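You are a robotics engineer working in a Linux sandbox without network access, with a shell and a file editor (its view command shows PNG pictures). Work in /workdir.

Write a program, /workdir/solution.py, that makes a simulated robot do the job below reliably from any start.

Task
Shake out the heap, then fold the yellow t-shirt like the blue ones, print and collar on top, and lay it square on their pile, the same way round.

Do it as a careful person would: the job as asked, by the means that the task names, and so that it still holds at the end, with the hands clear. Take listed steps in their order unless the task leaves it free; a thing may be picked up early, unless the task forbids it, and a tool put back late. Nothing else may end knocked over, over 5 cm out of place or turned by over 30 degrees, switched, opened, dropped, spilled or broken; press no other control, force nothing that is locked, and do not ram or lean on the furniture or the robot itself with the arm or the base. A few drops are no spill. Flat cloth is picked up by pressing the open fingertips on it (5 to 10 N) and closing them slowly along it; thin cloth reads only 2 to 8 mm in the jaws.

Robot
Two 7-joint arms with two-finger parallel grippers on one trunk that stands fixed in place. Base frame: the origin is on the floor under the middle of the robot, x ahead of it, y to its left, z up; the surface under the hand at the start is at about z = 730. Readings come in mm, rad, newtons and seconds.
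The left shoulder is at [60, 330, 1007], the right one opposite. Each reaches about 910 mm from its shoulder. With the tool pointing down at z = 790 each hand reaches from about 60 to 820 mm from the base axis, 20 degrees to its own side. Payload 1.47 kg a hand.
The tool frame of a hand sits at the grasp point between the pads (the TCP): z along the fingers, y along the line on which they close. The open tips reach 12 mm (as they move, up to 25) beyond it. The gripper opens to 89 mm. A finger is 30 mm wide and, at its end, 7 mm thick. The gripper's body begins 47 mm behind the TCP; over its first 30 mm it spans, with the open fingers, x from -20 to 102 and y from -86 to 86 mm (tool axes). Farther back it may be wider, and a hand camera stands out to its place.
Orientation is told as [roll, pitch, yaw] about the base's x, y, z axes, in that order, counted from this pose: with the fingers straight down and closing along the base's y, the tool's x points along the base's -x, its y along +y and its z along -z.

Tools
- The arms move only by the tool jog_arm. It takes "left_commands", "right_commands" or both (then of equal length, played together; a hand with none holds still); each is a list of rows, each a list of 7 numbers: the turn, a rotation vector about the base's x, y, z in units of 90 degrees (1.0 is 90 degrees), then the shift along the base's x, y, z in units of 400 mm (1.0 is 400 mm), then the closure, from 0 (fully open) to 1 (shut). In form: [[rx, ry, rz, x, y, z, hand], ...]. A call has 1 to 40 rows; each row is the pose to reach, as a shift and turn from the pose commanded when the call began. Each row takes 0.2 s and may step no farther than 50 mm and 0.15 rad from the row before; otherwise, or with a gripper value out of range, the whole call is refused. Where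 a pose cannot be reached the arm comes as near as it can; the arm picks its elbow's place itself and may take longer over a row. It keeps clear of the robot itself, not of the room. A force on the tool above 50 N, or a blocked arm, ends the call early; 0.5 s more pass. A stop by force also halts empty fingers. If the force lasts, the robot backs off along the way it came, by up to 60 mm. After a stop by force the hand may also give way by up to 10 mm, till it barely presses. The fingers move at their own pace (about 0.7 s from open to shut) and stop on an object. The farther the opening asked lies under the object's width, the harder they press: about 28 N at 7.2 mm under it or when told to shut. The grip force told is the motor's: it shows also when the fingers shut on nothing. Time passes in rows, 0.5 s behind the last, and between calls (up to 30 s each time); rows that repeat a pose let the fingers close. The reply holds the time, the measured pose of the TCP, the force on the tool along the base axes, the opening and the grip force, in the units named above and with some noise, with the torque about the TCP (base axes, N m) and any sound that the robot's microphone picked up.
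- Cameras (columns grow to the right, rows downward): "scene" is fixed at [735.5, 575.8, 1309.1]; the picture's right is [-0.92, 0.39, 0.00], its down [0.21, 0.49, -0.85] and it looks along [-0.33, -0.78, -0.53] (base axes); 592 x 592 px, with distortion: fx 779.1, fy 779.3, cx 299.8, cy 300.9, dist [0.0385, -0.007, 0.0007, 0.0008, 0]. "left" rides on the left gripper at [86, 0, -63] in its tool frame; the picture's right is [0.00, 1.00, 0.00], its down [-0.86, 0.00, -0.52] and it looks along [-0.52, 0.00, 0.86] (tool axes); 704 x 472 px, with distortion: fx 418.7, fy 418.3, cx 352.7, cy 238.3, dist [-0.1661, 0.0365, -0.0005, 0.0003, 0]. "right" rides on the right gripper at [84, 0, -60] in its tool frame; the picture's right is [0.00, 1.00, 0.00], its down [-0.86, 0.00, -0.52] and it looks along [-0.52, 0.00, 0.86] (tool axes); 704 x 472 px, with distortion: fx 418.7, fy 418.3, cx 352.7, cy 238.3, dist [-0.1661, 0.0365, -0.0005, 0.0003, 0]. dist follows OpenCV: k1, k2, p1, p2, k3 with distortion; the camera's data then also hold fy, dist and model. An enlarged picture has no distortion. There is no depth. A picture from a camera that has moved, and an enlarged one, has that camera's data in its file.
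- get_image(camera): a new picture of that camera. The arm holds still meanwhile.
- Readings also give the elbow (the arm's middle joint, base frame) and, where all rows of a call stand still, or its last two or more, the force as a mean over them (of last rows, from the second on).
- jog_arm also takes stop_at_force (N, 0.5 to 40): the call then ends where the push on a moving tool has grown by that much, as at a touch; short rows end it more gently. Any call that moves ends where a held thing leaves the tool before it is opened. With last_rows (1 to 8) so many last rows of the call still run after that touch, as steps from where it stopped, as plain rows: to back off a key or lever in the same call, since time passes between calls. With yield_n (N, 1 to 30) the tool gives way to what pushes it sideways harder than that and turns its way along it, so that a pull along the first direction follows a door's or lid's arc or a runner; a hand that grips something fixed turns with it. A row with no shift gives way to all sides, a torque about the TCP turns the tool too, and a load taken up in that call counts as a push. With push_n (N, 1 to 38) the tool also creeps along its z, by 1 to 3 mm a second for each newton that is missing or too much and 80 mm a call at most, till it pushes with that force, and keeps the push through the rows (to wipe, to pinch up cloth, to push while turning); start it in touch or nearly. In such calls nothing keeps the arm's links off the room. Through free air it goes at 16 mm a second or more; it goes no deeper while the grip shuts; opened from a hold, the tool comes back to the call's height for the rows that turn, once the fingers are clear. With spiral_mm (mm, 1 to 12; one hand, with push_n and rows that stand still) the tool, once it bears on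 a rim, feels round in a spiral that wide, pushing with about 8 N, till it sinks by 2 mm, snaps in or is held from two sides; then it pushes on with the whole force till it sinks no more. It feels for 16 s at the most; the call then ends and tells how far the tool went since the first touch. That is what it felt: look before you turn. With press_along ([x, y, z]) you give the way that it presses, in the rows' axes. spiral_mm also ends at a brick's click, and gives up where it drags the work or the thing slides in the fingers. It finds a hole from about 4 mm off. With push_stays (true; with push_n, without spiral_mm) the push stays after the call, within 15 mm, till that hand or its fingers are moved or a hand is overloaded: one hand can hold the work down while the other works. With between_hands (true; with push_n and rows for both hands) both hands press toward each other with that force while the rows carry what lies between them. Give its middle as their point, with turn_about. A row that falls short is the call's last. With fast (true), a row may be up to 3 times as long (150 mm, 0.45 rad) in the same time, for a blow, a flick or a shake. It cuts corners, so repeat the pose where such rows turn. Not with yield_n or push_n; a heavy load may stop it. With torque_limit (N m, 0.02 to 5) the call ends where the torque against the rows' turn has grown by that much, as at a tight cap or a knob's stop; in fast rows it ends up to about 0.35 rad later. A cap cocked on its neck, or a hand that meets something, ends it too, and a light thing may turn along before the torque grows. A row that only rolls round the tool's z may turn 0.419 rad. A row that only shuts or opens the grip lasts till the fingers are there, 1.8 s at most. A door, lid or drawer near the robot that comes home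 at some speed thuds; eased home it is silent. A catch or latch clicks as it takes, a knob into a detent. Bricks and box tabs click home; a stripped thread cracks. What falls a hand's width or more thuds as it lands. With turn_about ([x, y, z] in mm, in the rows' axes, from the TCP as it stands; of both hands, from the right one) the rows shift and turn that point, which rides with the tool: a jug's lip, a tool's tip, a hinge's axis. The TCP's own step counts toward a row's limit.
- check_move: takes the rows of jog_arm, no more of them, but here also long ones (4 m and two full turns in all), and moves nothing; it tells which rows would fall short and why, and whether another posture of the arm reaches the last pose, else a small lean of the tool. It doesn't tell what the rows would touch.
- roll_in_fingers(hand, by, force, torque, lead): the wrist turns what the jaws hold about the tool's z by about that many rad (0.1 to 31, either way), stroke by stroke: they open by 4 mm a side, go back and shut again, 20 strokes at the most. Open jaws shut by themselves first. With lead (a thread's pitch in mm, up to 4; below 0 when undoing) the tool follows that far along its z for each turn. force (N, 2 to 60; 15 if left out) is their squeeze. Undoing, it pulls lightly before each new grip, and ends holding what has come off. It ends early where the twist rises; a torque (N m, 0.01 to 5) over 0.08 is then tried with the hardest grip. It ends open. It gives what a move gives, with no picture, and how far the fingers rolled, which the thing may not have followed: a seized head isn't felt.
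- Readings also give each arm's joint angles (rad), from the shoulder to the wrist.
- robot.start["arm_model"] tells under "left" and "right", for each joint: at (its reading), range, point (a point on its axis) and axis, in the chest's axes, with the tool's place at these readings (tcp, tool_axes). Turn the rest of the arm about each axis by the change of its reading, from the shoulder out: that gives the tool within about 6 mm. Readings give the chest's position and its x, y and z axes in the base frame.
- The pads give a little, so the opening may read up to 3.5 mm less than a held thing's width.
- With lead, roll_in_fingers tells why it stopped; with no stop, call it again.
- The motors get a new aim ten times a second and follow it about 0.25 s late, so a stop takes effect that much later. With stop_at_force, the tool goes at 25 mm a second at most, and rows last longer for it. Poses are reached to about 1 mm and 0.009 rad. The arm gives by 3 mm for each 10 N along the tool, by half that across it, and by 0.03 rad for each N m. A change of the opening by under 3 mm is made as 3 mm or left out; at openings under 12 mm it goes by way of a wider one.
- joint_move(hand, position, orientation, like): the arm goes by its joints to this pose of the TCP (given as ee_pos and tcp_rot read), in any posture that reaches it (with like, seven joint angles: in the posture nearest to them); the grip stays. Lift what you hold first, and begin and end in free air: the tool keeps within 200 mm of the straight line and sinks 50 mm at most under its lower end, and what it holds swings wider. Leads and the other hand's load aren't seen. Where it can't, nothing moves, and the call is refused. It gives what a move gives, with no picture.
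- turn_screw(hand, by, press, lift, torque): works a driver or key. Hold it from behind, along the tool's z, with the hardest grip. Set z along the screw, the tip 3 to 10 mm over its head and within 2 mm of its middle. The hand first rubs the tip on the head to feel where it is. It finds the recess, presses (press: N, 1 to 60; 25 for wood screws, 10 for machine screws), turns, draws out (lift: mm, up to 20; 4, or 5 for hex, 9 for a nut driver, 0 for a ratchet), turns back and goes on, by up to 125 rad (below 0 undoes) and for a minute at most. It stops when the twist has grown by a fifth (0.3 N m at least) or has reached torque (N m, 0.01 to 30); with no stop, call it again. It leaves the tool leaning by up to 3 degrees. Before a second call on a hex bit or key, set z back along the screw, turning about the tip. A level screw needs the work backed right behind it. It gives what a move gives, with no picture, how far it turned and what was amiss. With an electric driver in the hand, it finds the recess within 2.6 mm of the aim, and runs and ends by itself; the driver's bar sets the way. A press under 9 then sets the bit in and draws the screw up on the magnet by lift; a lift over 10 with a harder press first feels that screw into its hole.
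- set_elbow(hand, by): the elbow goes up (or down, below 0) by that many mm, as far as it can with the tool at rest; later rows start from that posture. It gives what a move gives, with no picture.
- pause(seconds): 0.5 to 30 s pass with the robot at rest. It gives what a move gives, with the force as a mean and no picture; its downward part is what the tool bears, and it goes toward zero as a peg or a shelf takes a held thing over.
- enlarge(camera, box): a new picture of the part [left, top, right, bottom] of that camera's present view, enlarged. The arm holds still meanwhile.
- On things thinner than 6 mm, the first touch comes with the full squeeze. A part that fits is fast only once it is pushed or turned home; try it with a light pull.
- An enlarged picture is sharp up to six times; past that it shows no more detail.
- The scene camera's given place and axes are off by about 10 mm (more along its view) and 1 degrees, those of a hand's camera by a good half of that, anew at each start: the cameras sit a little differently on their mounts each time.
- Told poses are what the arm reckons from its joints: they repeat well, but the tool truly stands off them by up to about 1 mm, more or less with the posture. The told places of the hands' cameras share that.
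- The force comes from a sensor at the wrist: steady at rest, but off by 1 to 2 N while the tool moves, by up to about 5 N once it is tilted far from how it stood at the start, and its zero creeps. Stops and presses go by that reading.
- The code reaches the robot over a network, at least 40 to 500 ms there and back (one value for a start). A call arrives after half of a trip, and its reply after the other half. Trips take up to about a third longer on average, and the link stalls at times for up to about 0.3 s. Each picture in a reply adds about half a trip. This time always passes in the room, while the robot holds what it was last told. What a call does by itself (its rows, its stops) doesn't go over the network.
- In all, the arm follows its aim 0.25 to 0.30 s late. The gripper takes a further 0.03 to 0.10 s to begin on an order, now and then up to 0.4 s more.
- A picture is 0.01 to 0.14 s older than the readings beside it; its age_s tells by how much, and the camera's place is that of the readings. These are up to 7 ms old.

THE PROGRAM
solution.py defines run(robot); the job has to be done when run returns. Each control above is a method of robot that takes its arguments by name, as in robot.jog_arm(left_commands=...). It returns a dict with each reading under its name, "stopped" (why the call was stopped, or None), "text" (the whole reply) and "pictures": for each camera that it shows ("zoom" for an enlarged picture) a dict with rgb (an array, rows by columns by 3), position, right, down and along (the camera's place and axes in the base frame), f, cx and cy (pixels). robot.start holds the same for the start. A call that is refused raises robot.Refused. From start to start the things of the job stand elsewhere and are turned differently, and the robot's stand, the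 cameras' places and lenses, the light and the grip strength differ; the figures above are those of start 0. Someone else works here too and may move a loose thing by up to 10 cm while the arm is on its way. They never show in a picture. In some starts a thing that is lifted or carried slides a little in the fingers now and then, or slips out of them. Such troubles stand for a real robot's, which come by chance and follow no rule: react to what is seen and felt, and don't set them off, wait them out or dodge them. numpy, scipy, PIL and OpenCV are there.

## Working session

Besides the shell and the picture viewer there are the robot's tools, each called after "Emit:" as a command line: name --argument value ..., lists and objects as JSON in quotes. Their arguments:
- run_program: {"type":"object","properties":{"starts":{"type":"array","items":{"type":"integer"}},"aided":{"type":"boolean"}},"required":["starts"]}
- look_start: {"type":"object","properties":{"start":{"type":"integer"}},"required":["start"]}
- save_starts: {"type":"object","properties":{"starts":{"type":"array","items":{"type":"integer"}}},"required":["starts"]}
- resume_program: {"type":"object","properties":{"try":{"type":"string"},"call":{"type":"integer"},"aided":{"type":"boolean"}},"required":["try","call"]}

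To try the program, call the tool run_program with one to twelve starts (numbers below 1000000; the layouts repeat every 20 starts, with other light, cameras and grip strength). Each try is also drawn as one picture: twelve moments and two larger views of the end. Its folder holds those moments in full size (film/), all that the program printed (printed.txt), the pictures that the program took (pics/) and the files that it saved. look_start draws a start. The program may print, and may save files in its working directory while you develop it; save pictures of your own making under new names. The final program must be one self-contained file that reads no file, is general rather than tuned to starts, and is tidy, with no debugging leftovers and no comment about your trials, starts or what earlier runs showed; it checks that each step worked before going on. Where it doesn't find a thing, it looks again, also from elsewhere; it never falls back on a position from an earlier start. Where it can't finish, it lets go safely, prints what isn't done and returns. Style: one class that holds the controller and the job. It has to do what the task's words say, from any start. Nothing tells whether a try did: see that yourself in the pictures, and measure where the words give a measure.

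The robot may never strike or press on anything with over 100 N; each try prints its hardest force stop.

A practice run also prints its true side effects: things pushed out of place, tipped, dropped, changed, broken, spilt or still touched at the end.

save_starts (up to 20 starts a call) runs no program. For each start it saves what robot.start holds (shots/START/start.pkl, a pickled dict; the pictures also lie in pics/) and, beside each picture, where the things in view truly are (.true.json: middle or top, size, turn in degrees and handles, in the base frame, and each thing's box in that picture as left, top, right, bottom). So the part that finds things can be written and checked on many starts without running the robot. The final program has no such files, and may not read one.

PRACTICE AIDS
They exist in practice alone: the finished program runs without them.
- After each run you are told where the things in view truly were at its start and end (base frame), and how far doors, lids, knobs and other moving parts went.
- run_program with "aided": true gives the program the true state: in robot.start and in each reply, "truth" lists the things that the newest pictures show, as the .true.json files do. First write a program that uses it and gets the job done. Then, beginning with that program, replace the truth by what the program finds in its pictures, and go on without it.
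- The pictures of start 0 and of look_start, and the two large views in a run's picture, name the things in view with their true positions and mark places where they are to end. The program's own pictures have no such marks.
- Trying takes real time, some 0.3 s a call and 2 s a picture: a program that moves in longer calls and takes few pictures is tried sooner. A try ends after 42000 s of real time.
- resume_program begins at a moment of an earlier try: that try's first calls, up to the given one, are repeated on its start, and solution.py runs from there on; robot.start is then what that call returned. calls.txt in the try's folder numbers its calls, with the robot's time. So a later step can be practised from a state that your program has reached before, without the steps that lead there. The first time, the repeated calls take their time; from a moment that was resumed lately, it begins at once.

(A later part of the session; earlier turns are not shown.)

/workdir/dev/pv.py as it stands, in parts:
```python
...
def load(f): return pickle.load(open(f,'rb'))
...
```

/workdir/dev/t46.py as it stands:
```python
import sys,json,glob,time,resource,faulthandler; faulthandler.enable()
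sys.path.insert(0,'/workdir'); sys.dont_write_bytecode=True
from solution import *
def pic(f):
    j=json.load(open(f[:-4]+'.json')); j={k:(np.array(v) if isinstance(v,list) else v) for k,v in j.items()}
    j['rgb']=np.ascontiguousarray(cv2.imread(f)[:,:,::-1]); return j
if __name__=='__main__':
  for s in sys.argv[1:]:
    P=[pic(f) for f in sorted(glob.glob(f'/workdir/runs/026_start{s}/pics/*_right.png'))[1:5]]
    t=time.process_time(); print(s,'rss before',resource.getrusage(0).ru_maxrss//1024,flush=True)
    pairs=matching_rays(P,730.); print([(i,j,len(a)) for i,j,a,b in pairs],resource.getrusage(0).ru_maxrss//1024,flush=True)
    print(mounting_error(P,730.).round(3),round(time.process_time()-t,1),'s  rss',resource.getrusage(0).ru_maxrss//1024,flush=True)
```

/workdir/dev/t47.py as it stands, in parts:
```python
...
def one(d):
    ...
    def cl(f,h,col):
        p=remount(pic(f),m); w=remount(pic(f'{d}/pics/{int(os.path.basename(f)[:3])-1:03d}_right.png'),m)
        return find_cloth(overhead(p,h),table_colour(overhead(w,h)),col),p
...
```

```bash
cd /workdir; sed -n 620,1200p solution.py
```

```text
    # ------------------------------------------------------------ moving

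    def pose(self, hand):
        turn = Rotation.from_euler('xyz', self.state[hand+'_tcp_rot'])
        way = turn.apply([0, 0, -1])
        lean = np.degrees(np.arccos(min(-way[2], 1)))*unit(way[:2])
        tip = self.state[hand+'_ee_pos']+TIP*way
        heading = (turn_of([0, 0, 0, 0, *lean]).inv()*turn).as_rotvec(degrees=True)[2]
        outward = bearing(tip-SHOULDER[hand])
        return np.r_[tip, outward+wrap(heading-outward), lean]

    def holds(self, hand):
        return self.opening[hand] == 0 and self.state[hand+'_gripper_width'] > 1

    def attempt(self, paths, step=45, **options):
        """Take the hands together through their waypoints: poses, with or without an opening.

        Step is the length of a row, for all waypoints or for each. True if nothing stopped the move.
        """
        count = len(next(iter(paths.values())))
        steps = np.broadcast_to(step, count)
        rows = {hand: [opened(self.pose(hand), self.opening[hand])] for hand in paths}
        for k in range(count):
            legs = {hand: (rows[hand][-1], within_reach(hand, np.r_[path[k], rows[hand][-1][6]][:7]))
                    for hand, path in paths.items()}
            parts = 1
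            for start, end in legs.values():
                tilt, spin = np.radians(distance(start[4:6], end[4:6])), np.radians(end[3]-start[3])
                parts = max(parts, (distance(start[:3], end[:3])+TIP*tilt)/steps[k],
                            np.hypot(tilt, spin)/(0.0027*max(steps[k], 45)))
            for hand, (start, end) in legs.items():
                rows[hand] += [opened(row, end[6]) for row in np.linspace(start, end, int(np.ceil(parts))+1)[1:]]
        if steps.max() > 46:
            options['fast'] = True
        return all(self.send({hand: rows[hand][first:first+40] for hand in rows}, options)
                   for first in range(1, len(rows[hand]), 40))

    def send(self, rows, options):
        commands = {}
        for hand, poses in rows.items():
            now = self.pose(hand)
            commands[hand+'_commands'] = [
                [*(turn_of(pose)*turn_of(now).inv()).as_rotvec(degrees=True)/90,
                 *(tcp_of(pose)-tcp_of(now))/400, 1-pose[6]/FULL_OPENING] for pose in poses]
        try:
            self.state = self.robot.jog_arm(**commands, **options)
        except self.robot.Refused:
            return False
        for hand, poses in rows.items():
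            width = self.state[hand+'_gripper_width']
            if not self.state['stopped']:
                self.opening[hand] = poses[-1][6]
            elif width > 20 or self.opening[hand]:
                self.opening[hand] = min(width, FULL_OPENING)
        return not self.state['stopped'] and all(
            distance(self.pose(hand)[:3], poses[-1][:3]) < 20 for hand, poses in rows.items())

    def move(self, paths, step=45, **options):
        self.require(self.attempt(paths, step, **options), 'a move was stopped')

    def carry(self, paths, step=45):
        self.move(paths, step)
        self.require(all(map(self.holds, paths)), 'the cloth slipped from the fingers')

    def approach(self, poses, opening, above=45):
        """Bring the open hands over their poses. Arms that get in each other's way start anew."""
        paths = {hand: [opened(shifted(pose, rise=140), opening)]+2*[shifted(pose, rise=above)]
                 for hand, pose in poses.items()}
        if not self.attempt(paths, 120):
            self.retire(self.PARK['right'])
            self.move(paths, 120)

    def unwind(self, hand):
        """Park a hand with its joints in the middle of their ranges."""
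        pose = self.PARK[hand]
        try:
            self.state = self.robot.joint_move(
                hand=hand, position=list(tcp_of(pose)), orientation=list(turn_of(pose).as_euler('xyz')),
                like=[0.1, -0.3, 0, 2.0, 0, 1.3, np.radians(pose[3])])
        except self.robot.Refused:
            self.attempt({hand: [pose, pose]}, 100)

    def retire(self, right):
        """Park the left hand and take the right one, open, to a pose."""
        paths = {}
        for hand, goal in (('left', self.PARK['left']), ('right', right)):
            raised = self.pose(hand)
            raised[2] = max(raised[2], self.TABLE+170)
            aside = shifted(raised, [0, SIDE[hand]*max(150-SIDE[hand]*raised[1], 0)])
            paths[hand] = [raised, aside, opened(goal, FULL_OPENING), goal, goal]
        stopped = not self.attempt(paths, 140)
        twisted = [hand for hand in SIDE if stopped or np.abs(self.state[hand+'_joint angles'])[[0, 2]].max() > 0.65]
        for hand in sorted(twisted, key=lambda hand: self.pose(hand)[0]):
            self.unwind(hand)
        if twisted:
            self.move({hand: path[2:] for hand, path in paths.items()}, 100)

    def pinch(self, poses, opening=32):
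        """Press the open fingertips on the cloth and shut them."""
        self.approach(poses, opening)
        self.carry({hand: [shifted(pose, rise=8), pose, pose, opened(pose, opening/2), opened(pose, 0),
                           shifted(pose, rise=8)] for hand, pose in poses.items()}, 20)

    def let_go(self, poses, opening=32):
        self.move({hand: [opened(pose, opening), shifted(pose, rise=40), shifted(pose, rise=80)]
                   for hand, pose in poses.items()})

    def put_down(self):
        """Lay down whatever the hands still hold, and let go."""
        for hand in filter(self.holds, SIDE):
            pose = self.pose(hand)
            if pose[2] > self.TABLE+250:
                pose[:2] = self.HANG-35, np.clip(pose[1], -440, 50)
            pose[2] = min(pose[2], self.TABLE+(15 if pose[1] > -450 and self.home is None else 90))
            self.attempt({hand: [pose, pose]}, 80)
        self.attempt({hand: [opened(self.pose(hand), 45), shifted(self.pose(hand), rise=50)] for hand in SIDE})
        self.last_held = []

    # ------------------------------------------------------------ looking

    def picture(self, box=None):
        if box is None:
            return remount(self.robot.get_image(camera='right')['pictures']['right'], self.mount)
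        return remount(self.robot.enlarge(camera='right', box=box)['pictures']['zoom'], self.mount)

    def get_ready(self):
        """Free the wrists, and learn how the right hand's camera sits."""
        for hand in SIDE:
            self.unwind(hand)
        pictures = []
        for view in ((500, -620, 1150), (500, -700, 1230, -75), (500, -430, 1400), (520, -170, 1230, 65)):
            self.move({'right': 2*[view_from(*view)]}, 100)
            pictures.append(self.picture())
        self.mount = mounting_error(pictures, self.TABLE)

    def look(self, colour, height, views):
        """The cloth of that colour, seen closely from the first of the views that shows it."""
        for view in views:
            self.retire(view)
            picture = self.picture()
            top = overhead(picture, height)
            self.wood = table_colour(top)
            cloth = find_cloth(top, self.wood, colour)
            if cloth:
                spots = project(picture, at_height(cloth.edge, height))
                last = np.tile(picture['rgb'].shape[1::-1], 2)-1
                picture = self.picture(np.clip(np.r_[spots.min(0)-20, spots.max(0)+20], 0, last).astype(int).tolist())
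                cloth = find_cloth(overhead(picture, height), self.wood, colour)
            if cloth:
                cloth.picture = picture
                return cloth
        raise RuntimeError(f'no {colour} cloth is in sight')

    def look_at_work(self, thickness=5):
        return self.look('yellow', self.TABLE+thickness, self.WORK_VIEWS)

    def front_faces_away(self, middle):
        """Whether the fixed camera sees the print on the far side of the shirt that hangs at that point."""
        picture = self.robot.get_image(camera='scene')['pictures']['scene']
        masks = colour_masks(picture['rgb'], table_colour(overhead(picture, self.TABLE)))
        among_yellow = cv2.morphologyEx(masks.yellow.astype(np.uint8), cv2.MORPH_CLOSE, np.ones((61, 61), np.uint8))
        spots = np.argwhere((masks.pink | masks.teal) & (among_yellow > 0))[:, ::-1]
        return (distance(spots, project(picture, middle)) < 120).sum() > 40

    def find_pile(self, near):
        """The pile's rectangle, with u pointing to the collar, from straight above."""
        views = [view_from(*near[:2], 1350), view_from(500, -450, 1400), view_from(600, -800, 1300)]
        middle = self.look('blue', self.pile_height, views).points.mean(0)
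        cloth = self.look('blue', self.pile_height-4, [view_from(*middle-[20, 0], 1200)])
        self.require(len(cloth.pink) > 50, "the pile's print is not in sight")
        pile = max((read_box(cloth, heading) for heading in (0, 90)), key=lambda box: box.size[0])
        return read_folded(cloth, wrap(pile.frame[2]+180*(to_local(pile.frame, cloth.printed.mean(0))[0] > 0)))

    def measure_pile(self):
        """Find the pile, and its height from two views of its print."""
        above = self.find_pile([500, -700]).cloth
        aside = self.look('blue', self.pile_height-4, [view_from(*above.points.mean(0)+[-40, 160], 1200)])
        self.require(len(aside.pink) > 50, "the pile's print is not in sight")
        sights = []
        for cloth in (above, aside):
            ray = at_height(cloth.pink.mean(0), self.pile_height-4)-cloth.picture['position']
            sights += [cloth.picture, ray[None]@camera_axes(cloth.picture).T]
        self.pile_height += crossing_height(*sights, self.pile_height-4)[0][0]
        self.pile = self.find_pile(above.points.mean(0))

    # ------------------------------------------------------------ shaking out

    def on_table(self, points):
        return (points[..., 0] > self.NEAR_EDGE-5) & (points[..., 1] < self.LEFT_EDGE)

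    def drag_in(self, cloth):
        """Lift the cloth by one tip and draw it out along the middle of the table."""
        tips = [corner.tip for corner in sorted(find_corners(cloth), key=lambda corner: corner.fill)]
        for tip in tips+[cloth.edge[distance(cloth.edge, [500, -200]).argmin()]]:
            poses, costs = pinch_options('right', *hold_at(cloth, tip, 24), self.TABLE)
            if self.on_table(tip) and len(poses):
                self.pinch({'right': poses[costs.argmin()]}, 44)
                high, end = pose_at([560, -20], self.TABLE+570, 20, 50), pose_at([420, -400], self.TABLE+12, -70)
                self.carry({'right': [high, high, end, end]}, 100)
                self.last_held = []
                return self.let_go({'right': end})
        raise RuntimeError('the shirt is out of reach')

    def hang_up(self, poses, middle, opening):
        """Pinch, and lift the cloth clear with the hands side by side. Gives their headings and their span."""
        self.pinch(poses, opening)
        line = poses['left'][:2]-poses['right'][:2]
        span, turn = max(np.linalg.norm(line), LEAST_SPAN), wrap(90-bearing(line))
        headings = {hand: poses[hand][3]+turn for hand in SIDE}
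        frame = np.array([self.HANG, middle, 0])
        halfway = abreast(headings, (frame+np.r_[poses['right'][:2]+line/2, -turn])/2, self.TABLE+280, span)
        for hand in SIDE:
            halfway[hand][4:] = poses[hand][4:]/2
        self.carry(in_turn(halfway, abreast(headings, frame, self.TABLE+490, span, 25)), 100)
        return headings, span

    def fling(self, headings, span, end, lead_in, short=0):
        """Swing the hanging cloth out, and draw it back over the table to the end frame, or so far short of it.

        The lead-in comes first, as stages of (way ahead of the end, height, lean).
        """
        swing = lead_in+[(425, 520, 55), (375, 310, 40), (215, 100, 15)]
        stages = [abreast(headings, moved_along(end, ahead), self.TABLE+height, span, lean)
                  for ahead, height, lean in swing]
        stages += 2*[abreast(headings, moved_along(end, short), self.TABLE+10, span-6)]
        stages = [within_twist(stage) for stage in stages]
        self.carry(in_turn(*stages), len(swing)*[149]+[65, 65])
        self.let_go(stages[-1])
        self.last_held = [pose[:2] for pose in stages[-1].values()]

    def shake(self, poses):
        """Lift the cloth by two tips, pull it taut, shake it and fling it out."""
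        middle = self.SHAKEN[1]
        kept = [hand for hand in SIDE if near_any(poses[hand][:2], self.last_held, 80)]
        headings, span = self.hang_up(poses, middle, 42)
        wide = abreast(headings, np.array([self.HANG, middle, 0]), self.TABLE+490, min(span+200, 520), 25)
        self.attempt(in_turn(wide), 10, stop_at_force=3.5)
        self.require(all(map(self.holds, SIDE)), 'the cloth slipped from the fingers')
        span = max(self.pose('left')[1]-self.pose('right')[1]-12, LEAST_SPAN)
        shaking = [(135+60*way, 500+35*way, 25) for way in (1, 1, -1, -1, 1, 1, -1)]
        self.fling(headings, span, self.SHAKEN, shaking+[(55, 490, 25)])
        self.held_twice = [self.pose(hand)[:2] for hand in kept]
        return 'shaken'

    def lay_by_hem(self, poses, cloth, was_spread):
        """Lift the shirt by its hem and lay it face up: with the collar far, or else ready for a change of hands.

        Turning the shirt over curls its hem. It curls least if left slack, with the corners turned inward.
        """
        line = poses['left'][:2]-poses['right'][:2]
        lay_ahead = (cloth.points.mean(0)-poses['right'][:2])@toward(bearing(line)-90) > 0
        headings, span = self.hang_up(poses, self.LAID[1], 32)
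        self.carry(in_turn(*2*[abreast(headings, np.array([self.HANG, self.LAID[1], 0]), self.TABLE+490, 272, 25)]))
        if was_spread:
            goes_ahead = lay_ahead == cloth.face_up
        else:
            goes_ahead = self.moves[-1] == 'turned' or self.front_faces_away([self.HANG, self.LAID[1], self.TABLE+220])
        taut = self.state['right_force'][1]-self.state['left_force'][1] > 10
        span, room_to_smooth = 272 if taut else np.clip(span+22, 280, 302), 0
        if goes_ahead != lay_ahead:
            headings = {hand: headings[hand]+side*(45 if lay_ahead else -45) for hand, side in SIDE.items()}
            span, room_to_smooth = 260, 55
        if goes_ahead:
            self.fling(headings, span, self.LAID, 3*[(55, 490, 25)], room_to_smooth)
            return 'laid'
        stages = []
        for y, height, turn in ((-200, 470, 30), (-300, 400, 60), (-140, 170, 75), (0, 10, 80), (0, 10, 80)):
            stages.append(within_twist(abreast(headings, np.array([520, y, turn]), self.TABLE+height, span-6)))
        self.carry(in_turn(*stages), 80)
        self.let_go(stages[-1])
        self.last_held = [pose[:2] for pose in stages[-1].values()]
        return 'turned'

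    def smooth_hem(self, shirt):
        """Turn a hem that has curled up back down, with the open fingertips just clear of the flat cloth."""
< truncated lines 276-300 >
...reversed(self.moves))).count(move)

    def holds_to_try(self, cloth, shirt):
        """Pairs of tips, the most promising first, each with whether it is the whole hem.

        A body that lies rolled stays so when it is laid by its hem. A shake by the sleeves unrolls it.
        """
        last, corners = self.moves[-1] if self.moves else None, find_corners(cloth)
        laid_by = self.last_held if last in ('laid', 'turned') else []
        shaken_by, held_twice = (self.last_held, self.held_twice) if last == 'shaken' else ([], [])
        hems = [hem for hem in (shirt.hem_tips if shirt else None, guess_hem(cloth, corners, laid_by, shaken_by))
                if hem is not None]
        if hems:
            end = sleeve_tips(cloth.edge[self.on_table(cloth.edge)], hems[0], shaken_by)
        else:
            end = find_hem(cloth, corners, shaken_by, whole=False) if last else None
        pairs = ([] if end is None else [end])+shaking_tips(cloth, corners, self.last_held, held_twice)
        stuck = self.count_since('laid', 'shaken') > (1 if last == 'laid' and not shirt else 3)
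        return [(tips, True) for tips in hems if not stuck]+[(tips, False) for tips in pairs]

    def open_further(self, cloth):
        """Make the move that promises most toward a flat shirt, and tell which it was."""
        shirt = read_shirt(cloth)
        failures = len(list(takewhile(lambda made: made == 'failed', reversed(self.moves))))
        for (a, b), by_hem in self.holds_to_try(cloth, shirt)[failures//2:][:6]:
            by_hem = by_hem and 'shaken' in self.moves
            body_beyond = (cloth.points.mean(0)-b)@toward(bearing(a-b)-90) > 0
            if body_beyond != cloth.face_up:
                a, b = b, a
            holds = [hold_at(cloth, tip, 16 if by_hem else 24) for tip in (a, b)]
            poses = self.on_table(a) and self.on_table(b) and pinch_pair(*holds, self.TABLE, 200*by_hem)
            if poses:
                return self.lay_by_hem(poses, cloth, bool(shirt)) if by_hem else self.shake(poses)
        self.drag_in(cloth)
        return 'dragged'

    def laid_shirt(self, cloth):
        """The shirt, with how far it is from its place, if it lies face up with its collar far; else None."""
        shirt = read_shirt(cloth) if cloth.face_up else None
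        if shirt:
            shirt.ahead, shirt.aside = to_table(shirt.frame, [SHIRT_LENGTH-20, 0])-self.LAID[:2]
            shirt.askew = wrap(shirt.heading-self.LAID[2])
        return shirt if shirt and abs(shirt.askew) < 25 and shirt.ahead < 80 and abs(shirt.aside) < 70 else None

    def lies_ready(self, shirt):
        """Whether the shirt lies smooth and in its place. The oftener it has been laid, the less is asked."""
        patience = max(self.count_since('laid', 'folded')-2, 0)
        return (abs(shirt.askew) < 11.5 and -62 < shirt.ahead < 35 and abs(shirt.aside) < 50
                and shirt.roughness < 0.036+0.01*patience and shirt.narrowest > 296-5*patience
                and shirt.shortest > SHIRT_LENGTH-19-5*patience)

    def spread(self, cloth, shirt):
        """Make the move that the cloth needs next, and tell which it was."""
        if shirt and self.moves[-1:] != ['failed']:
            curled = shirt.shortest < SHIRT_LENGTH-18 and shirt.roughness > 0.05
            overhang = max(-50-shirt.ahead, self.NEAR_EDGE-shirt.hem_tips[:, 0].min())
            if overhang > 5 and self.count_since('drawn back', 'laid') < 2:
                return self.draw_back(shirt, overhang+35)
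            if overhang <= 5 and curled and self.count_since('smoothed', 'laid') < 2:
                return self.smooth_hem(shirt)
        return self.open_further(cloth)

    def lay_flat(self):
        """Shake the shirt out till it lies flat and face up, with its collar far. Gives the cloth as it lies then."""
        while True:
            cloth = self.look_at_work()
            shirt = self.laid_shirt(cloth)
            if shirt and self.lies_ready(shirt):
                return cloth
            self.require(len(self.moves) < self.MOST_SPREADS, "the shirt doesn't come to lie flat")
            try:
                self.moves.append(self.spread(cloth, shirt))
            except self.TROUBLES:
                self.moves.append('failed')
                self.put_down()

    # ------------------------------------------------------------ folding

    def fold_side(self, frame, side, shoulder, hem):
        """Raise the crease between two places till the side hangs free, and lay it back with the side underneath."""
        heading, outward = wrap(frame[2]-180), side*toward(frame[2]+90)
        poses = {hand: least_leaning(hand, level_poses(to_table(frame, place), self.TABLE, heading)[2:])
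                 for hand, place in (('right', shoulder), ('left', hem))}
        self.pinch(poses)

        def taut_crease(inward, height):
            return {hand: shifted(pose, -5*SIDE[hand]*toward(heading)-inward*outward, height)
                    for hand, pose in poses.items()}

        self.carry(in_turn(taut_crease(140, 150)), 40)
        end = taut_crease(7, 10)
        self.carry(in_turn(taut_crease(28, 22), end, end), 30)
        self.let_go(end, 28)

    def fold_sides(self, cloth):
        """Fold both sides under, each with its sleeve, leaving a strip with the collar in its middle."""
        self.moves.append('folded')
        frame, widths = fit_shirt(cloth), self.pile.size[1]-self.NARROWER
        local = to_local(frame, cloth.edge)
        across = np.array([collar_middle(local)-5, np.median(extents(local, 1, [310, 330, 350]).mean(0))])-widths/2
        for side in (-1, 1):
            top, bottom = extents(local, 0, across)
            self.fold_side(frame, side, [top[0]+24, across[0]], [bottom[1]-26, across[1]])
            cloth = self.look_at_work(8)
            local = to_local(frame, cloth.edge)
            self.require(cloth.area > 55000 and (side*local[:, 1]).max() < widths[1]/2+40, "a side didn't fold under")
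            across = np.median(extents(local, 1, [60, 80, 100, 330, 350, 370])[0].reshape(2, 3), axis=1)+widths
        strip = read_box(cloth, wrap(frame[2]-180))
        self.require(strip.size[0] > 365 and abs(strip.size[1]-self.pile.size[1]) < 30 and strip.sticking_out < 22,
                     "the sides aren't folded straight")
        return cloth, strip

    # ------------------------------------------------------------ stacking

    def slide_board(self, start, goal):
        """Slide the board under the pile from one frame to another, with two fingertips on its edge."""
        side = np.sign(start[1]-goal[1])
        ways = [distance(start[:2], goal[:2])*toward(frame[2]-90*side) for frame in (start, goal)]
        course = CubicHermiteSpline([0, 1], [start[:2], goal[:2]], ways)
        path = []
        for part, gap in [(0, 60)]+[(part, 34) for part in np.linspace(0, 1, 9)]:
            behind = bearing(course(part, 1))+180*side
            place = course(part)+(self.pile.size[1]/2+gap)*toward(behind)
            path.append(least_leaning('right', level_poses(place, self.TABLE-3, behind)))
        self.move({'right': [opened(shifted(path[0], rise=170), 70)]+2*[shifted(path[0], rise=80)]}, 100)
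        self.attempt({'right': [shifted(path[0], rise=3)]}, 20, stop_at_force=8)
        if self.pose('right')[2] < path[0][2]+9:
            away = shifted(path[-1], 20*toward(goal[2]+90*side), 5)
            self.move({'right': [*path, path[-1], away, shifted(away, rise=90)]}, [10, 10]+10*[20]+[45])

    def fetch_pile(self, cloth):
        """Bring the pile, on its board, beside the cloth, where both hands reach it."""
        self.pile = self.find_pile(self.pile.frame)
        self.home = self.pile.frame
        turn = np.clip(-self.home[2]/2, 0, 12)
        beside = cloth.edge[cloth.edge[:, 0] < 600, 1].min()
        goal = np.array([450, beside-self.pile.size[1]/2-45-1.7*turn, turn])
        for _ in range(3):
            self.slide_board(self.pile.frame, goal)
            self.pile = self.find_pile(goal)
            if self.pile.frame[1] > goal[1]-50:
                return
        raise RuntimeError("the pile's board doesn't slide")

    def return_pile(self, colour):
        """Slide the board back to where it stood. The colour is that of the shirt on top."""
        for _ in range(3):
            self.slide_board(self.pile.frame, self.home)
            top = self.look(colour, self.pile_height+5, [view_from(*self.home[:2]+[0, 100], 1350), *self.WORK_VIEWS])
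            self.pile.frame = read_box(top, self.home[2]).frame
            if abs(self.pile.frame[1]-self.home[1]) < 35:
                self.home = None
                return
        raise RuntimeError("the pile's board isn't back in its place")

    def take_strip(self, grip):
        """Pinch the strip, with the sides under it, across a frame. Gives the hands' span."""
        for span, height in self.GRIPS:
            if all(map(self.holds, SIDE)):
                self.let_go({hand: shifted(self.pose(hand), rise=-6) for hand in SIDE}, 52)
            self.pinch(abreast(self.FACING, grip, self.TABLE+height, span, 0, self.INWARD), 52)
            if min(self.state[hand+'_gripper_width'] for hand in SIDE) > 5:
                break
        return span

    def lay_on_pile(self, grip):
        """Lift the strip by its middle, so that it hangs folded in half, and draw it onto the pile, collar first."""
        span = self.take_strip(grip)
        pile, length = self.pile.frame, self.pile.size[0]

        def over(frame, along, above, lean):
            return abreast(self.FACING, moved_along(frame, along), self.pile_height+above, span+4, lean, self.INWARD)

        self.carry(in_turn(over(grip, 0, 80, 0), over(grip, 0, length+30, 20)), 40)
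        self.carry(in_turn(*3*[over(pile, length/2+15, length+30, 35)]), 40)
        end = over(pile, 15-length/2, 14, 0)
        self.carry(in_turn(over(pile, length/2+10, length-25, 35), end, end), 30)
        self.let_go(end, 30)

    def pat_down(self):
        """Press the folded shirt lightly, at its fold and at its shoulders."""
        for along in (-75, 45):
            pats = abreast(self.FACING, moved_along(self.pile.frame, along), self.pile_height+5, 112, 12, self.INWARD)
            self.move({hand: [opened(shifted(pose, rise=80), 45), shifted(pose, rise=45)]
                       for hand, pose in pats.items()})
            self.attempt(in_turn(pats), 20, stop_at_force=5)
            self.move({hand: [shifted(self.pose(hand), rise=70)] for hand in SIDE})

    def inspect(self):
        """The rectangle of the shirt on the pile, with whether it is neat and whether it is square with the pile."""
        pile = self.pile
        cloth = self.look('yellow', self.pile_height+12, [view_from(*pile.frame[:2]-[20, 0], 1300), *self.WORK_VIEWS])
        packet = read_folded(cloth, pile.frame[2])
        bleached = len(cloth.pink) < 200        # by glare; the rest of the print has to show all the same
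        packet.neat = ((packet.overall-pile.overall).max() < 36 and (packet.size-pile.size).min() > -10
                       and packet.sticking_out < 15 and packet.fill > 0.9
                       and len(cloth.printed) > (0.2 if bleached else 0.45)*len(pile.cloth.printed)
                       and (bleached or distance(packet.emblem, pile.emblem) < 28))
        packet.square = ((np.abs(to_local(pile.frame, cloth.edge))-pile.size/2).max() < 30
                         and colour_masks(cloth.top, self.wood).blue.sum()*PIXEL**2 < 3200)
        return packet

    def stack(self, cloth, strip):
        """Fetch the pile, and fold the strip in half onto it."""
        self.fetch_pile(cloth)
        cloth = self.look_at_work(8)
        strip = read_box(cloth, strip.frame[2])
        local = to_local(strip.frame, cloth.edge)
        middle = local[:, 0].max()-self.pile.size[0]-16
        low, high = np.median(extents(local, 1, middle+np.array([-15, 0, 15])), axis=1)
        self.require(140 < high-low < 220, 'the folded sides have come open')
        self.lay_on_pile(np.r_[to_table(strip.frame, [middle, (low+high)/2]), strip.frame[2]])
        self.pat_down()
        packet = self.inspect()
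        self.require(packet.neat, "the shirt isn't folded neatly")
        self.require(packet.square, "the shirt doesn't lie square on the pile")

    def clear_pile(self):
        """Lift the shirt off the pile and its board, and slide them back."""
        cloth = self.look_at_work(25)
        if np.abs(to_local(self.pile.frame, cloth.points)).max(1).min() < 130:
            place = cloth.points[distance(cloth.points, cloth.points.mean(0)).argmin()]
            down = least_leaning('right', level_poses(place, self.TABLE, 0))
            self.move({'right': [opened(shifted(down, rise=200), 44)]+2*[shifted(down, rise=105)]}, 100)
            self.attempt({'right': [down]}, 20, stop_at_force=5)
            down = self.pose('right')
            self.carry({'right': [opened(down, 22), opened(down, 0), shifted(down, rise=20)]})
            high, end = pose_at(place, self.TABLE+520), pose_at([520, -20], self.TABLE+60)
            self.carry({'right': [high, pose_at([520, -100], self.TABLE+520), end, end]}, 80)
            self.let_go({'right': end})
        self.last_held = []
        self.pile = self.find_pile(self.pile.frame)
        self.return_pile('blue')

    # ------------------------------------------------------------ the whole job

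    def fold_and_stack(self):
        """Shake, fold and stack; a fold that goes wrong is shaken out and begun anew."""
        for folds in range(1, self.MOST_FOLDS+1):
            self.left_to_do = 'shaking out, folding and stacking the shirt'
            flat = self.lay_flat()
            try:
                self.left_to_do = 'folding the shirt and stacking it neatly'
                return self.stack(*self.fold_sides(flat))
            except self.TROUBLES:
                if folds == self.MOST_FOLDS or len(self.moves) > self.MOST_SPREADS-15:
                    raise
            self.put_down()
            if self.home is not None:
                self.clear_pile()

    def give_up(self, trouble):
        print(f'Not done: {self.left_to_do}, because {trouble}.')
        self.put_down()
        try:
            if self.home is not None:
                self.retire(self.WORK_VIEWS[1])
                self.slide_board(self.pile.frame, self.home)
            self.retire(self.PARK['right'])
        except self.TROUBLES as more:
            print(f'Not done: tidying up, because {more}.')

    def run(self):
        try:
            self.get_ready()
            self.measure_pile()
            self.fold_and_stack()
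            self.left_to_do = 'putting the pile back in its place'
            self.return_pile('yellow')
            self.retire(self.PARK['right'])
        except self.TROUBLES as trouble:
            self.give_up(trouble)


def run(robot):
    ShirtFolder(robot).run()
```

```bash
cd /workdir/dev; python3 - <<'E'
s=open('t47.py').read()
s=s.replace("pic(f'{d}/pics/{int(os.path.basename(f)[:3])-1:03d}_right.png')","pic([g for g in sorted(glob.glob(d+'/pics/*_right.png')) if g<f][-1])")
open('t47.py','w').write(s)
E
python3 t47.py 027; cmp ../solution.py ../runs/027_start500/solution.py && echo same
```

```text
500 pile [214. 177.] packet [227. 200.] box [226. 188.] out 6 turn -1 off [ 3. -1.] edges [ 3. -8.] [0. 3.]
501 pile [215. 177.] packet [227. 184.] box [226. 178.] out 5 turn -1 off [ 4. -2.] edges [4. 1.] [ 2. -3.]
503 pile [216. 178.] packet [227. 211.] box [225. 196.] out 10 turn -0 off [-1. -5.] edges [ -1. -18.] [-3.  4.]
504 pile [216. 177.] packet [232. 190.] box [230. 182.] out 6 turn -2 off [ 7. -4.] edges [ 5. -6.] [ 6. -4.]
505 pile [218. 180.] packet [232. 202.] box [230. 193.] out 5 turn -1 off [-1. -1.] edges [-3. -7.] [-1.  6.]
506 pile [216. 178.] packet [228. 197.] box [227. 185.] out 9 turn -2 off [ 2. -1.] edges [ 1. -4.] [-1.  5.]
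509 pile [218. 178.] packet [235. 206.] box [232. 196.] out 6 turn -2 off [ 1. -5.] edges [ -2. -15.] [1. 3.]
510 pile [218. 178.] packet [232. 213.] box [229. 197.] out 9 turn -2 off [-0. -1.] edges [ -3. -13.] [-2. 11.]
512 pile [215. 178.] packet [229. 197.] box [228. 185.] out 6 turn -1 off [-0.  0.] edges [-1. -5.] [-2.  4.]
513 pile [216. 178.] packet [233. 195.] box [231. 187.] out 6 turn -4 off [ 4. -6.] edges [  2. -10.] [ 2. -3.]
514 pile [213. 176.] packet [225. 187.] box [224. 177.] out 6 turn -1 off [ 5. -3.] edges [ 6. -2.] [ 2. -4.]
515 pile [216. 179.] packet [230. 193.] box [226. 189.] out 3 turn -3 off [-0. -4.] edges [-0. -8.] [-5. -4.]
same
```

View /workdir/v/a.png

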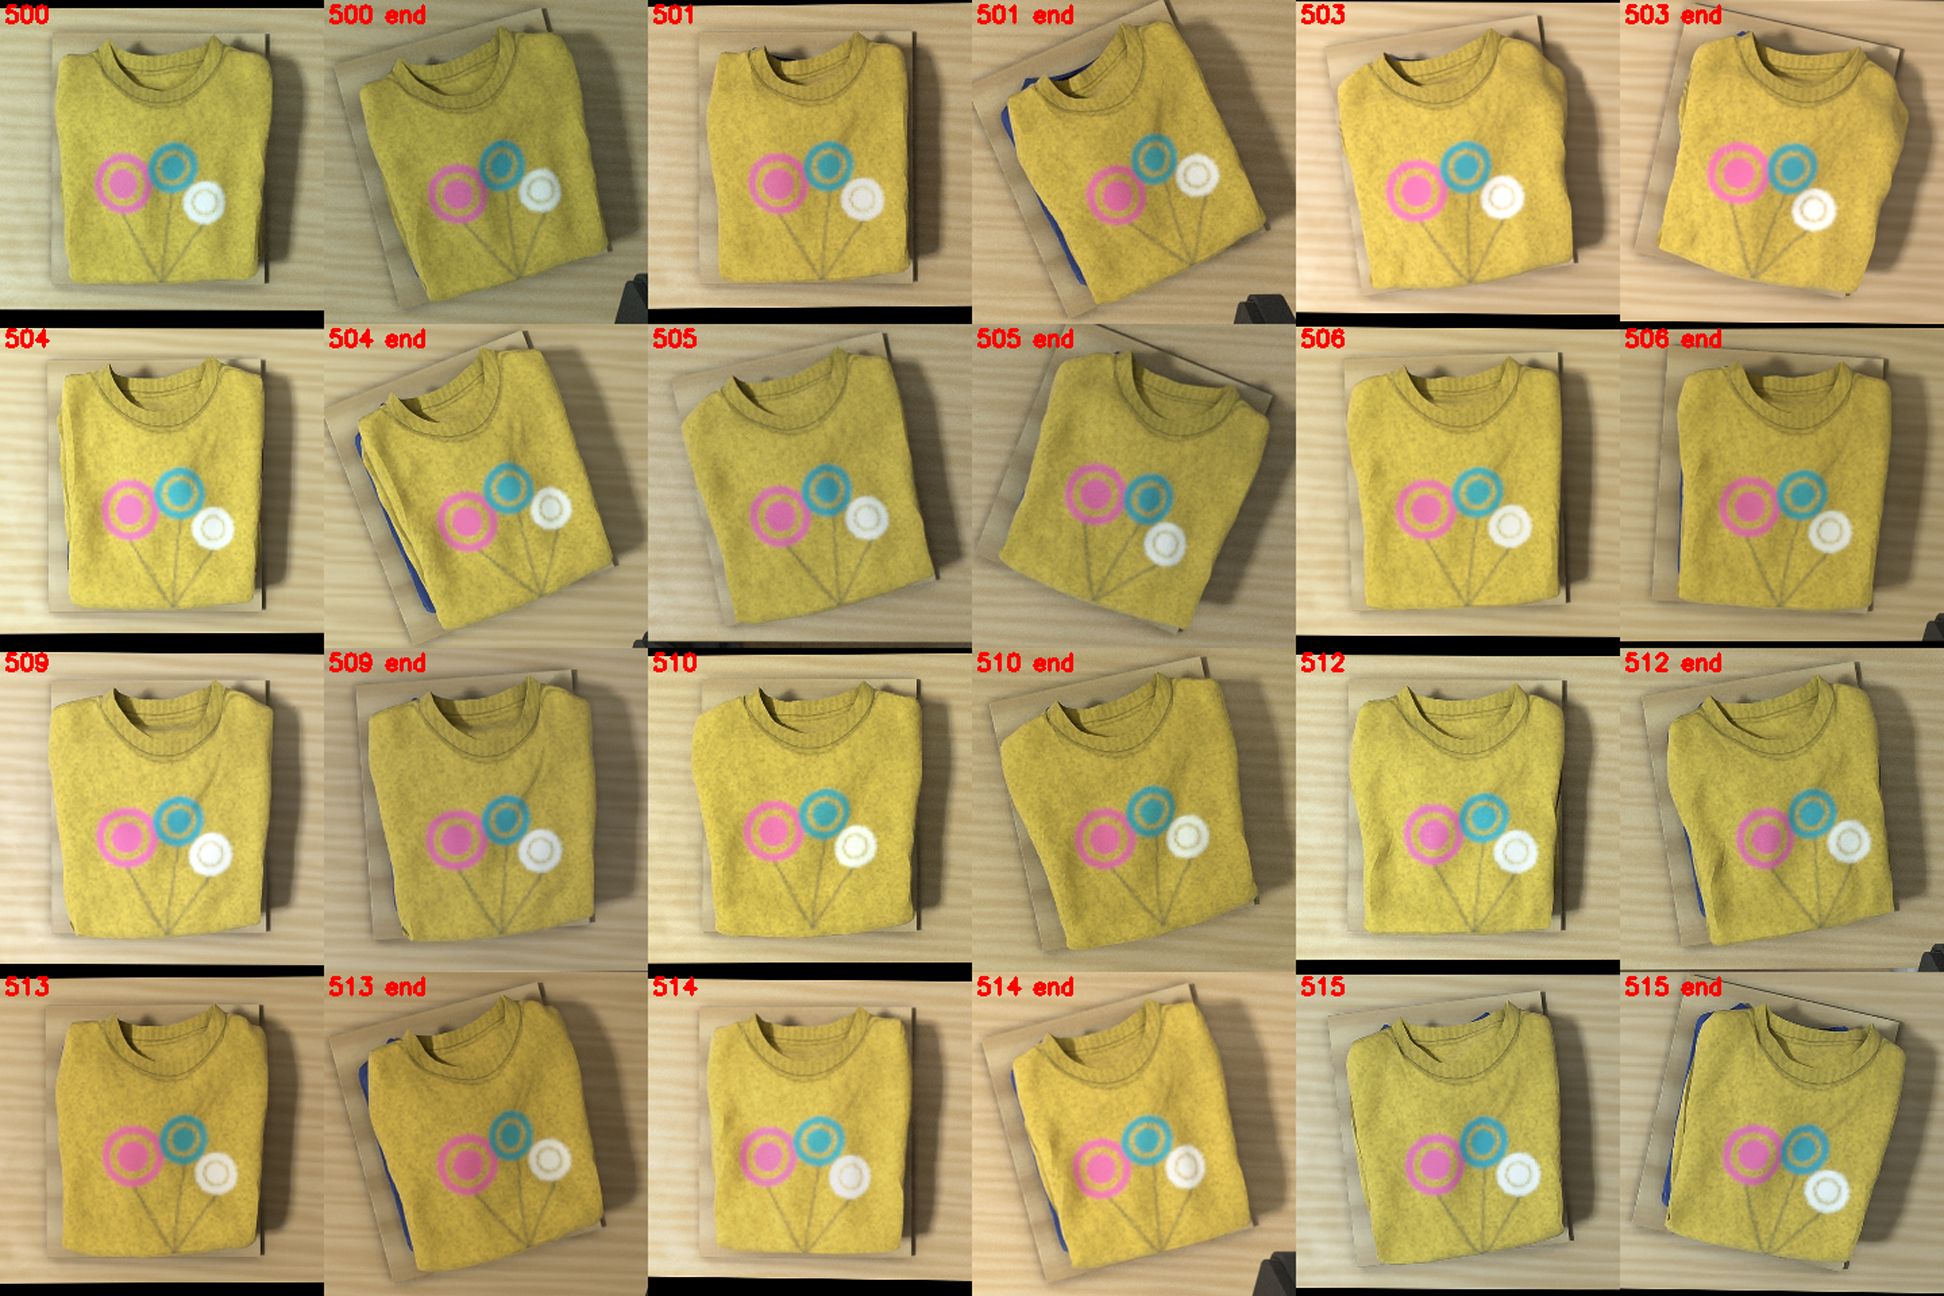

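```bash
cd /workdir; cat shots/200/pics/*right*.true.json 2>/dev/null | head -60; ls shots/200 shots/200/pics; cat start0/pics/000_scene.json | head -40; ls runs/027_start514/film; ls dev | tr '\n' ' '
```

```text
{"time_s": 0.0, "things": [{"name": "yellow t-shirt", "centre": [521.0, -155.0, 758.0], "corners": [[431.0, -221.0, 741.0], [568.0, -272.0, 737.0], [596.0, -89.0, 768.0], [514.0, -35.0, 742.0]], "top_z": 803.0, "own_corners": [[490.0, -97.0, 732.0], [448.0, -179.0, 732.0], [449.0, -219.0, 731.0], [549.0, -66.0, 731.0]], "lies_open": 0.21, "neck": [575.0, -241.0, 732.0], "box": [263, 167, 461, 316]}]}shots/200:
pics
start.pkl

shots/200/pics:
000_left.json
000_left.png
000_left.true.json
000_right.json
000_right.png
000_right.true.json
000_scene.json
000_scene.png
000_scene.true.json
{"position": [735.5, 575.8, 1309.1], "right": [-0.9214, 0.3885, 0.0], "down": [0.2071, 0.4913, -0.846], "along": [-0.3287, -0.7796, -0.5331], "f": 779.1, "cx": 299.8, "cy": 300.9, "fy": 779.3, "dist": [0.0385, -0.007, 0.0007, 0.0008, 0], "model": "radial", "age_s": 0.108}00_0s.png
01_38s.png
02_62s.png
03_102s.png
04_161s.png
05_207s.png
06_274s.png
07_344s.png
08_469s.png
09_607s.png
10_676s.png
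11_753s.png
b_arm_013.py c1.py c2.py c3.py c4.py c5.py c_vision_020.py c_vision_021.py cloth.py d_shape_015.py d_shape_016.py d_shape_019.py d_shape_020.py d_shape_021.py dry.py dry2.py dry3.py dry4.py dry5.py dry6.py e1.py e2.py e3.py e4.py e_job_007.py e_job_013.py e_job_014.py e_job_015.py e_job_016.py e_job_019.py e_job_020.py e_job_021.py f1.py f2.py f3.py final_026.py h1.py h10.py h11.py h12.py h2.py h3.py h4.py h5.py h6.py h7.py h8.py h9.py keys.py kin.py lg.py lib.py mk.sh mock.py p1.py pv.py r.py reach.py show.py st.py t1.py t10.py t11.py t12.py t13.py t14.py t15.py t16.py t17.py t18.py t19.py t2.py t20.py t21.py t22.py t23.py t24.py t25.py t26.py t27.py t3.py t30.py t31.py t32.py t33.py t34.py t35.py t36.py t37.py t38.py t39.py t39b.py t4.py t40.py t41.py t42.py t43.py t44.py t45.py t46.py t47.py t5.py t6.py t7.py t8.py t9.py u1.py u2.py u3.py vis.py 
```

View /workdir/runs/027_start514/film.png

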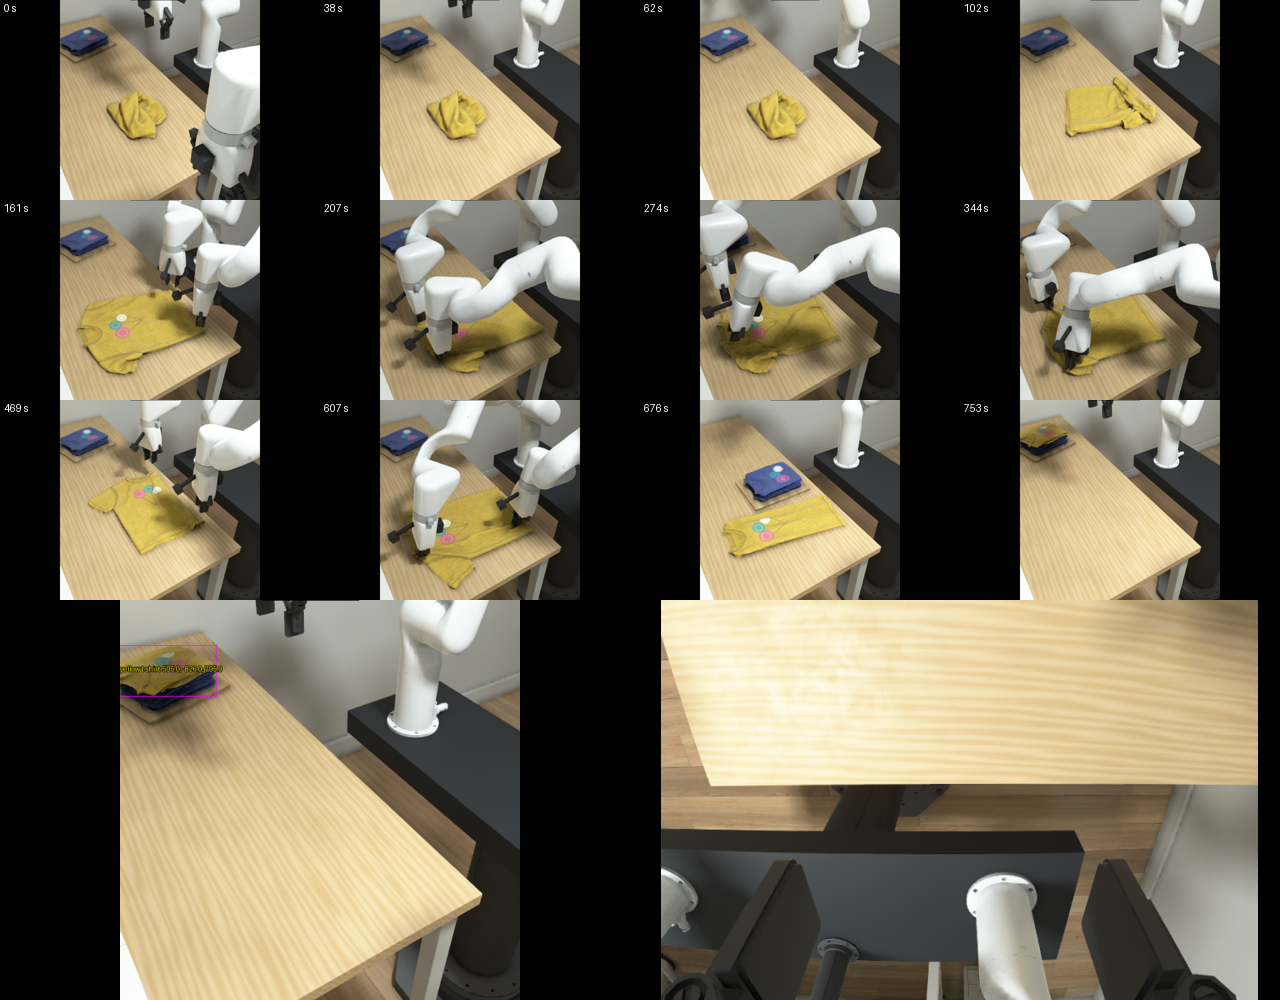

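View /workdir/runs/027_start510/film.png

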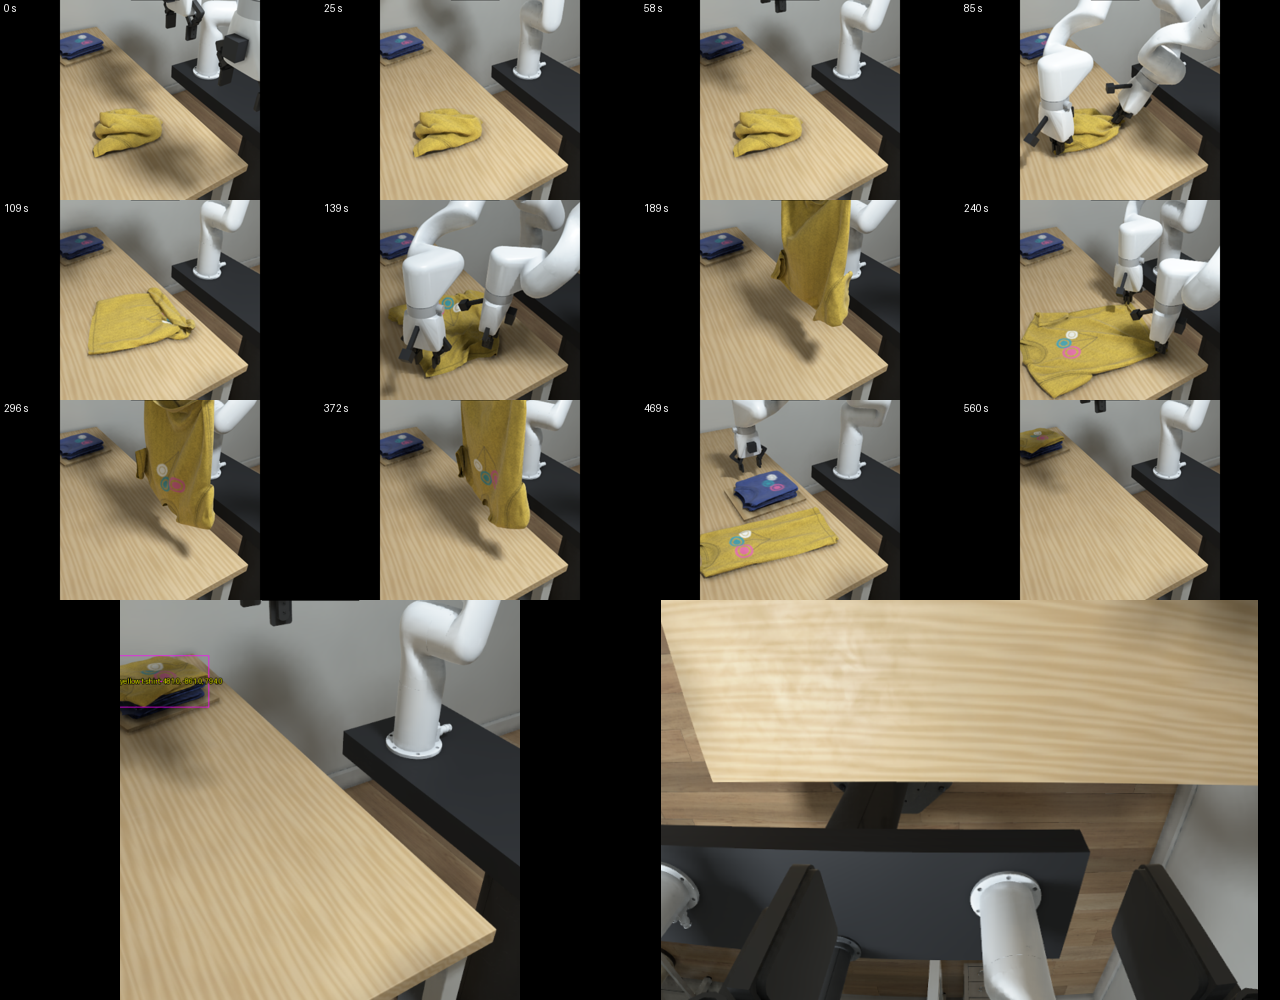

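View /workdir/runs/027_start503/film.png

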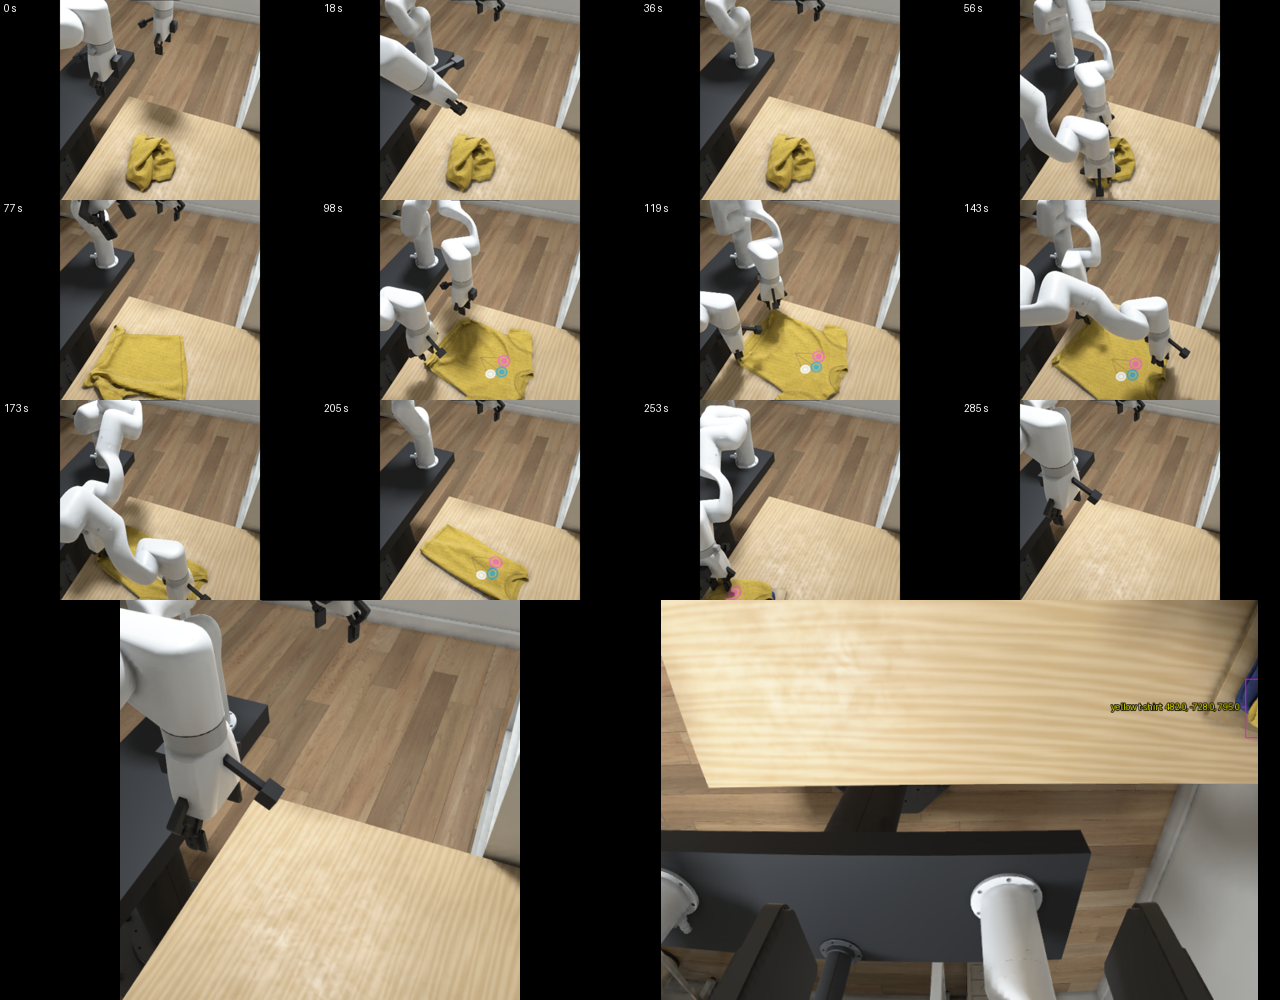

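```bash
cd /workdir; python3 - <<'E'
import json,glob,collections
seen=collections.defaultdict(list)
for f in glob.glob('shots/*/pics/*.true.json')+glob.glob('runs/*/pics/*.true.json')[:3000]:
    try: j=json.load(open(f))
    except Exception: continue
    for t in j.get('things',[]): seen[t['name']].append((f,t))
for k,v in seen.items():
    print(k,len(v)); 
    if 'yellow' not in k:
        for f,t in v[:2]: print('   ',f,t)
E
grep -l "229" dev/*.py | head; grep -rh -i "pile" runs/00[1-9]_*/printed.txt | head -8 | cut -c1-400
```

```text
yellow t-shirt 327
die sandwich leaflet 18
    shots/261/pics/000_scene.true.json {'name': 'die sandwich leaflet', 'centre': [959.0, 386.0, 863.0], 'size': [420.0, 193.0, 265.0], 'yaw': -90.0, 'tilt': 0, 'foot_top_z': [730.0, 995.0]}
    shots/261/pics/000_right.true.json {'name': 'die sandwich leaflet', 'centre': [959.0, 386.0, 863.0], 'size': [420.0, 193.0, 265.0], 'yaw': -90.0, 'tilt': 0, 'foot_top_z': [730.0, 995.0], 'box': [593, 404, 715, 490]}
```

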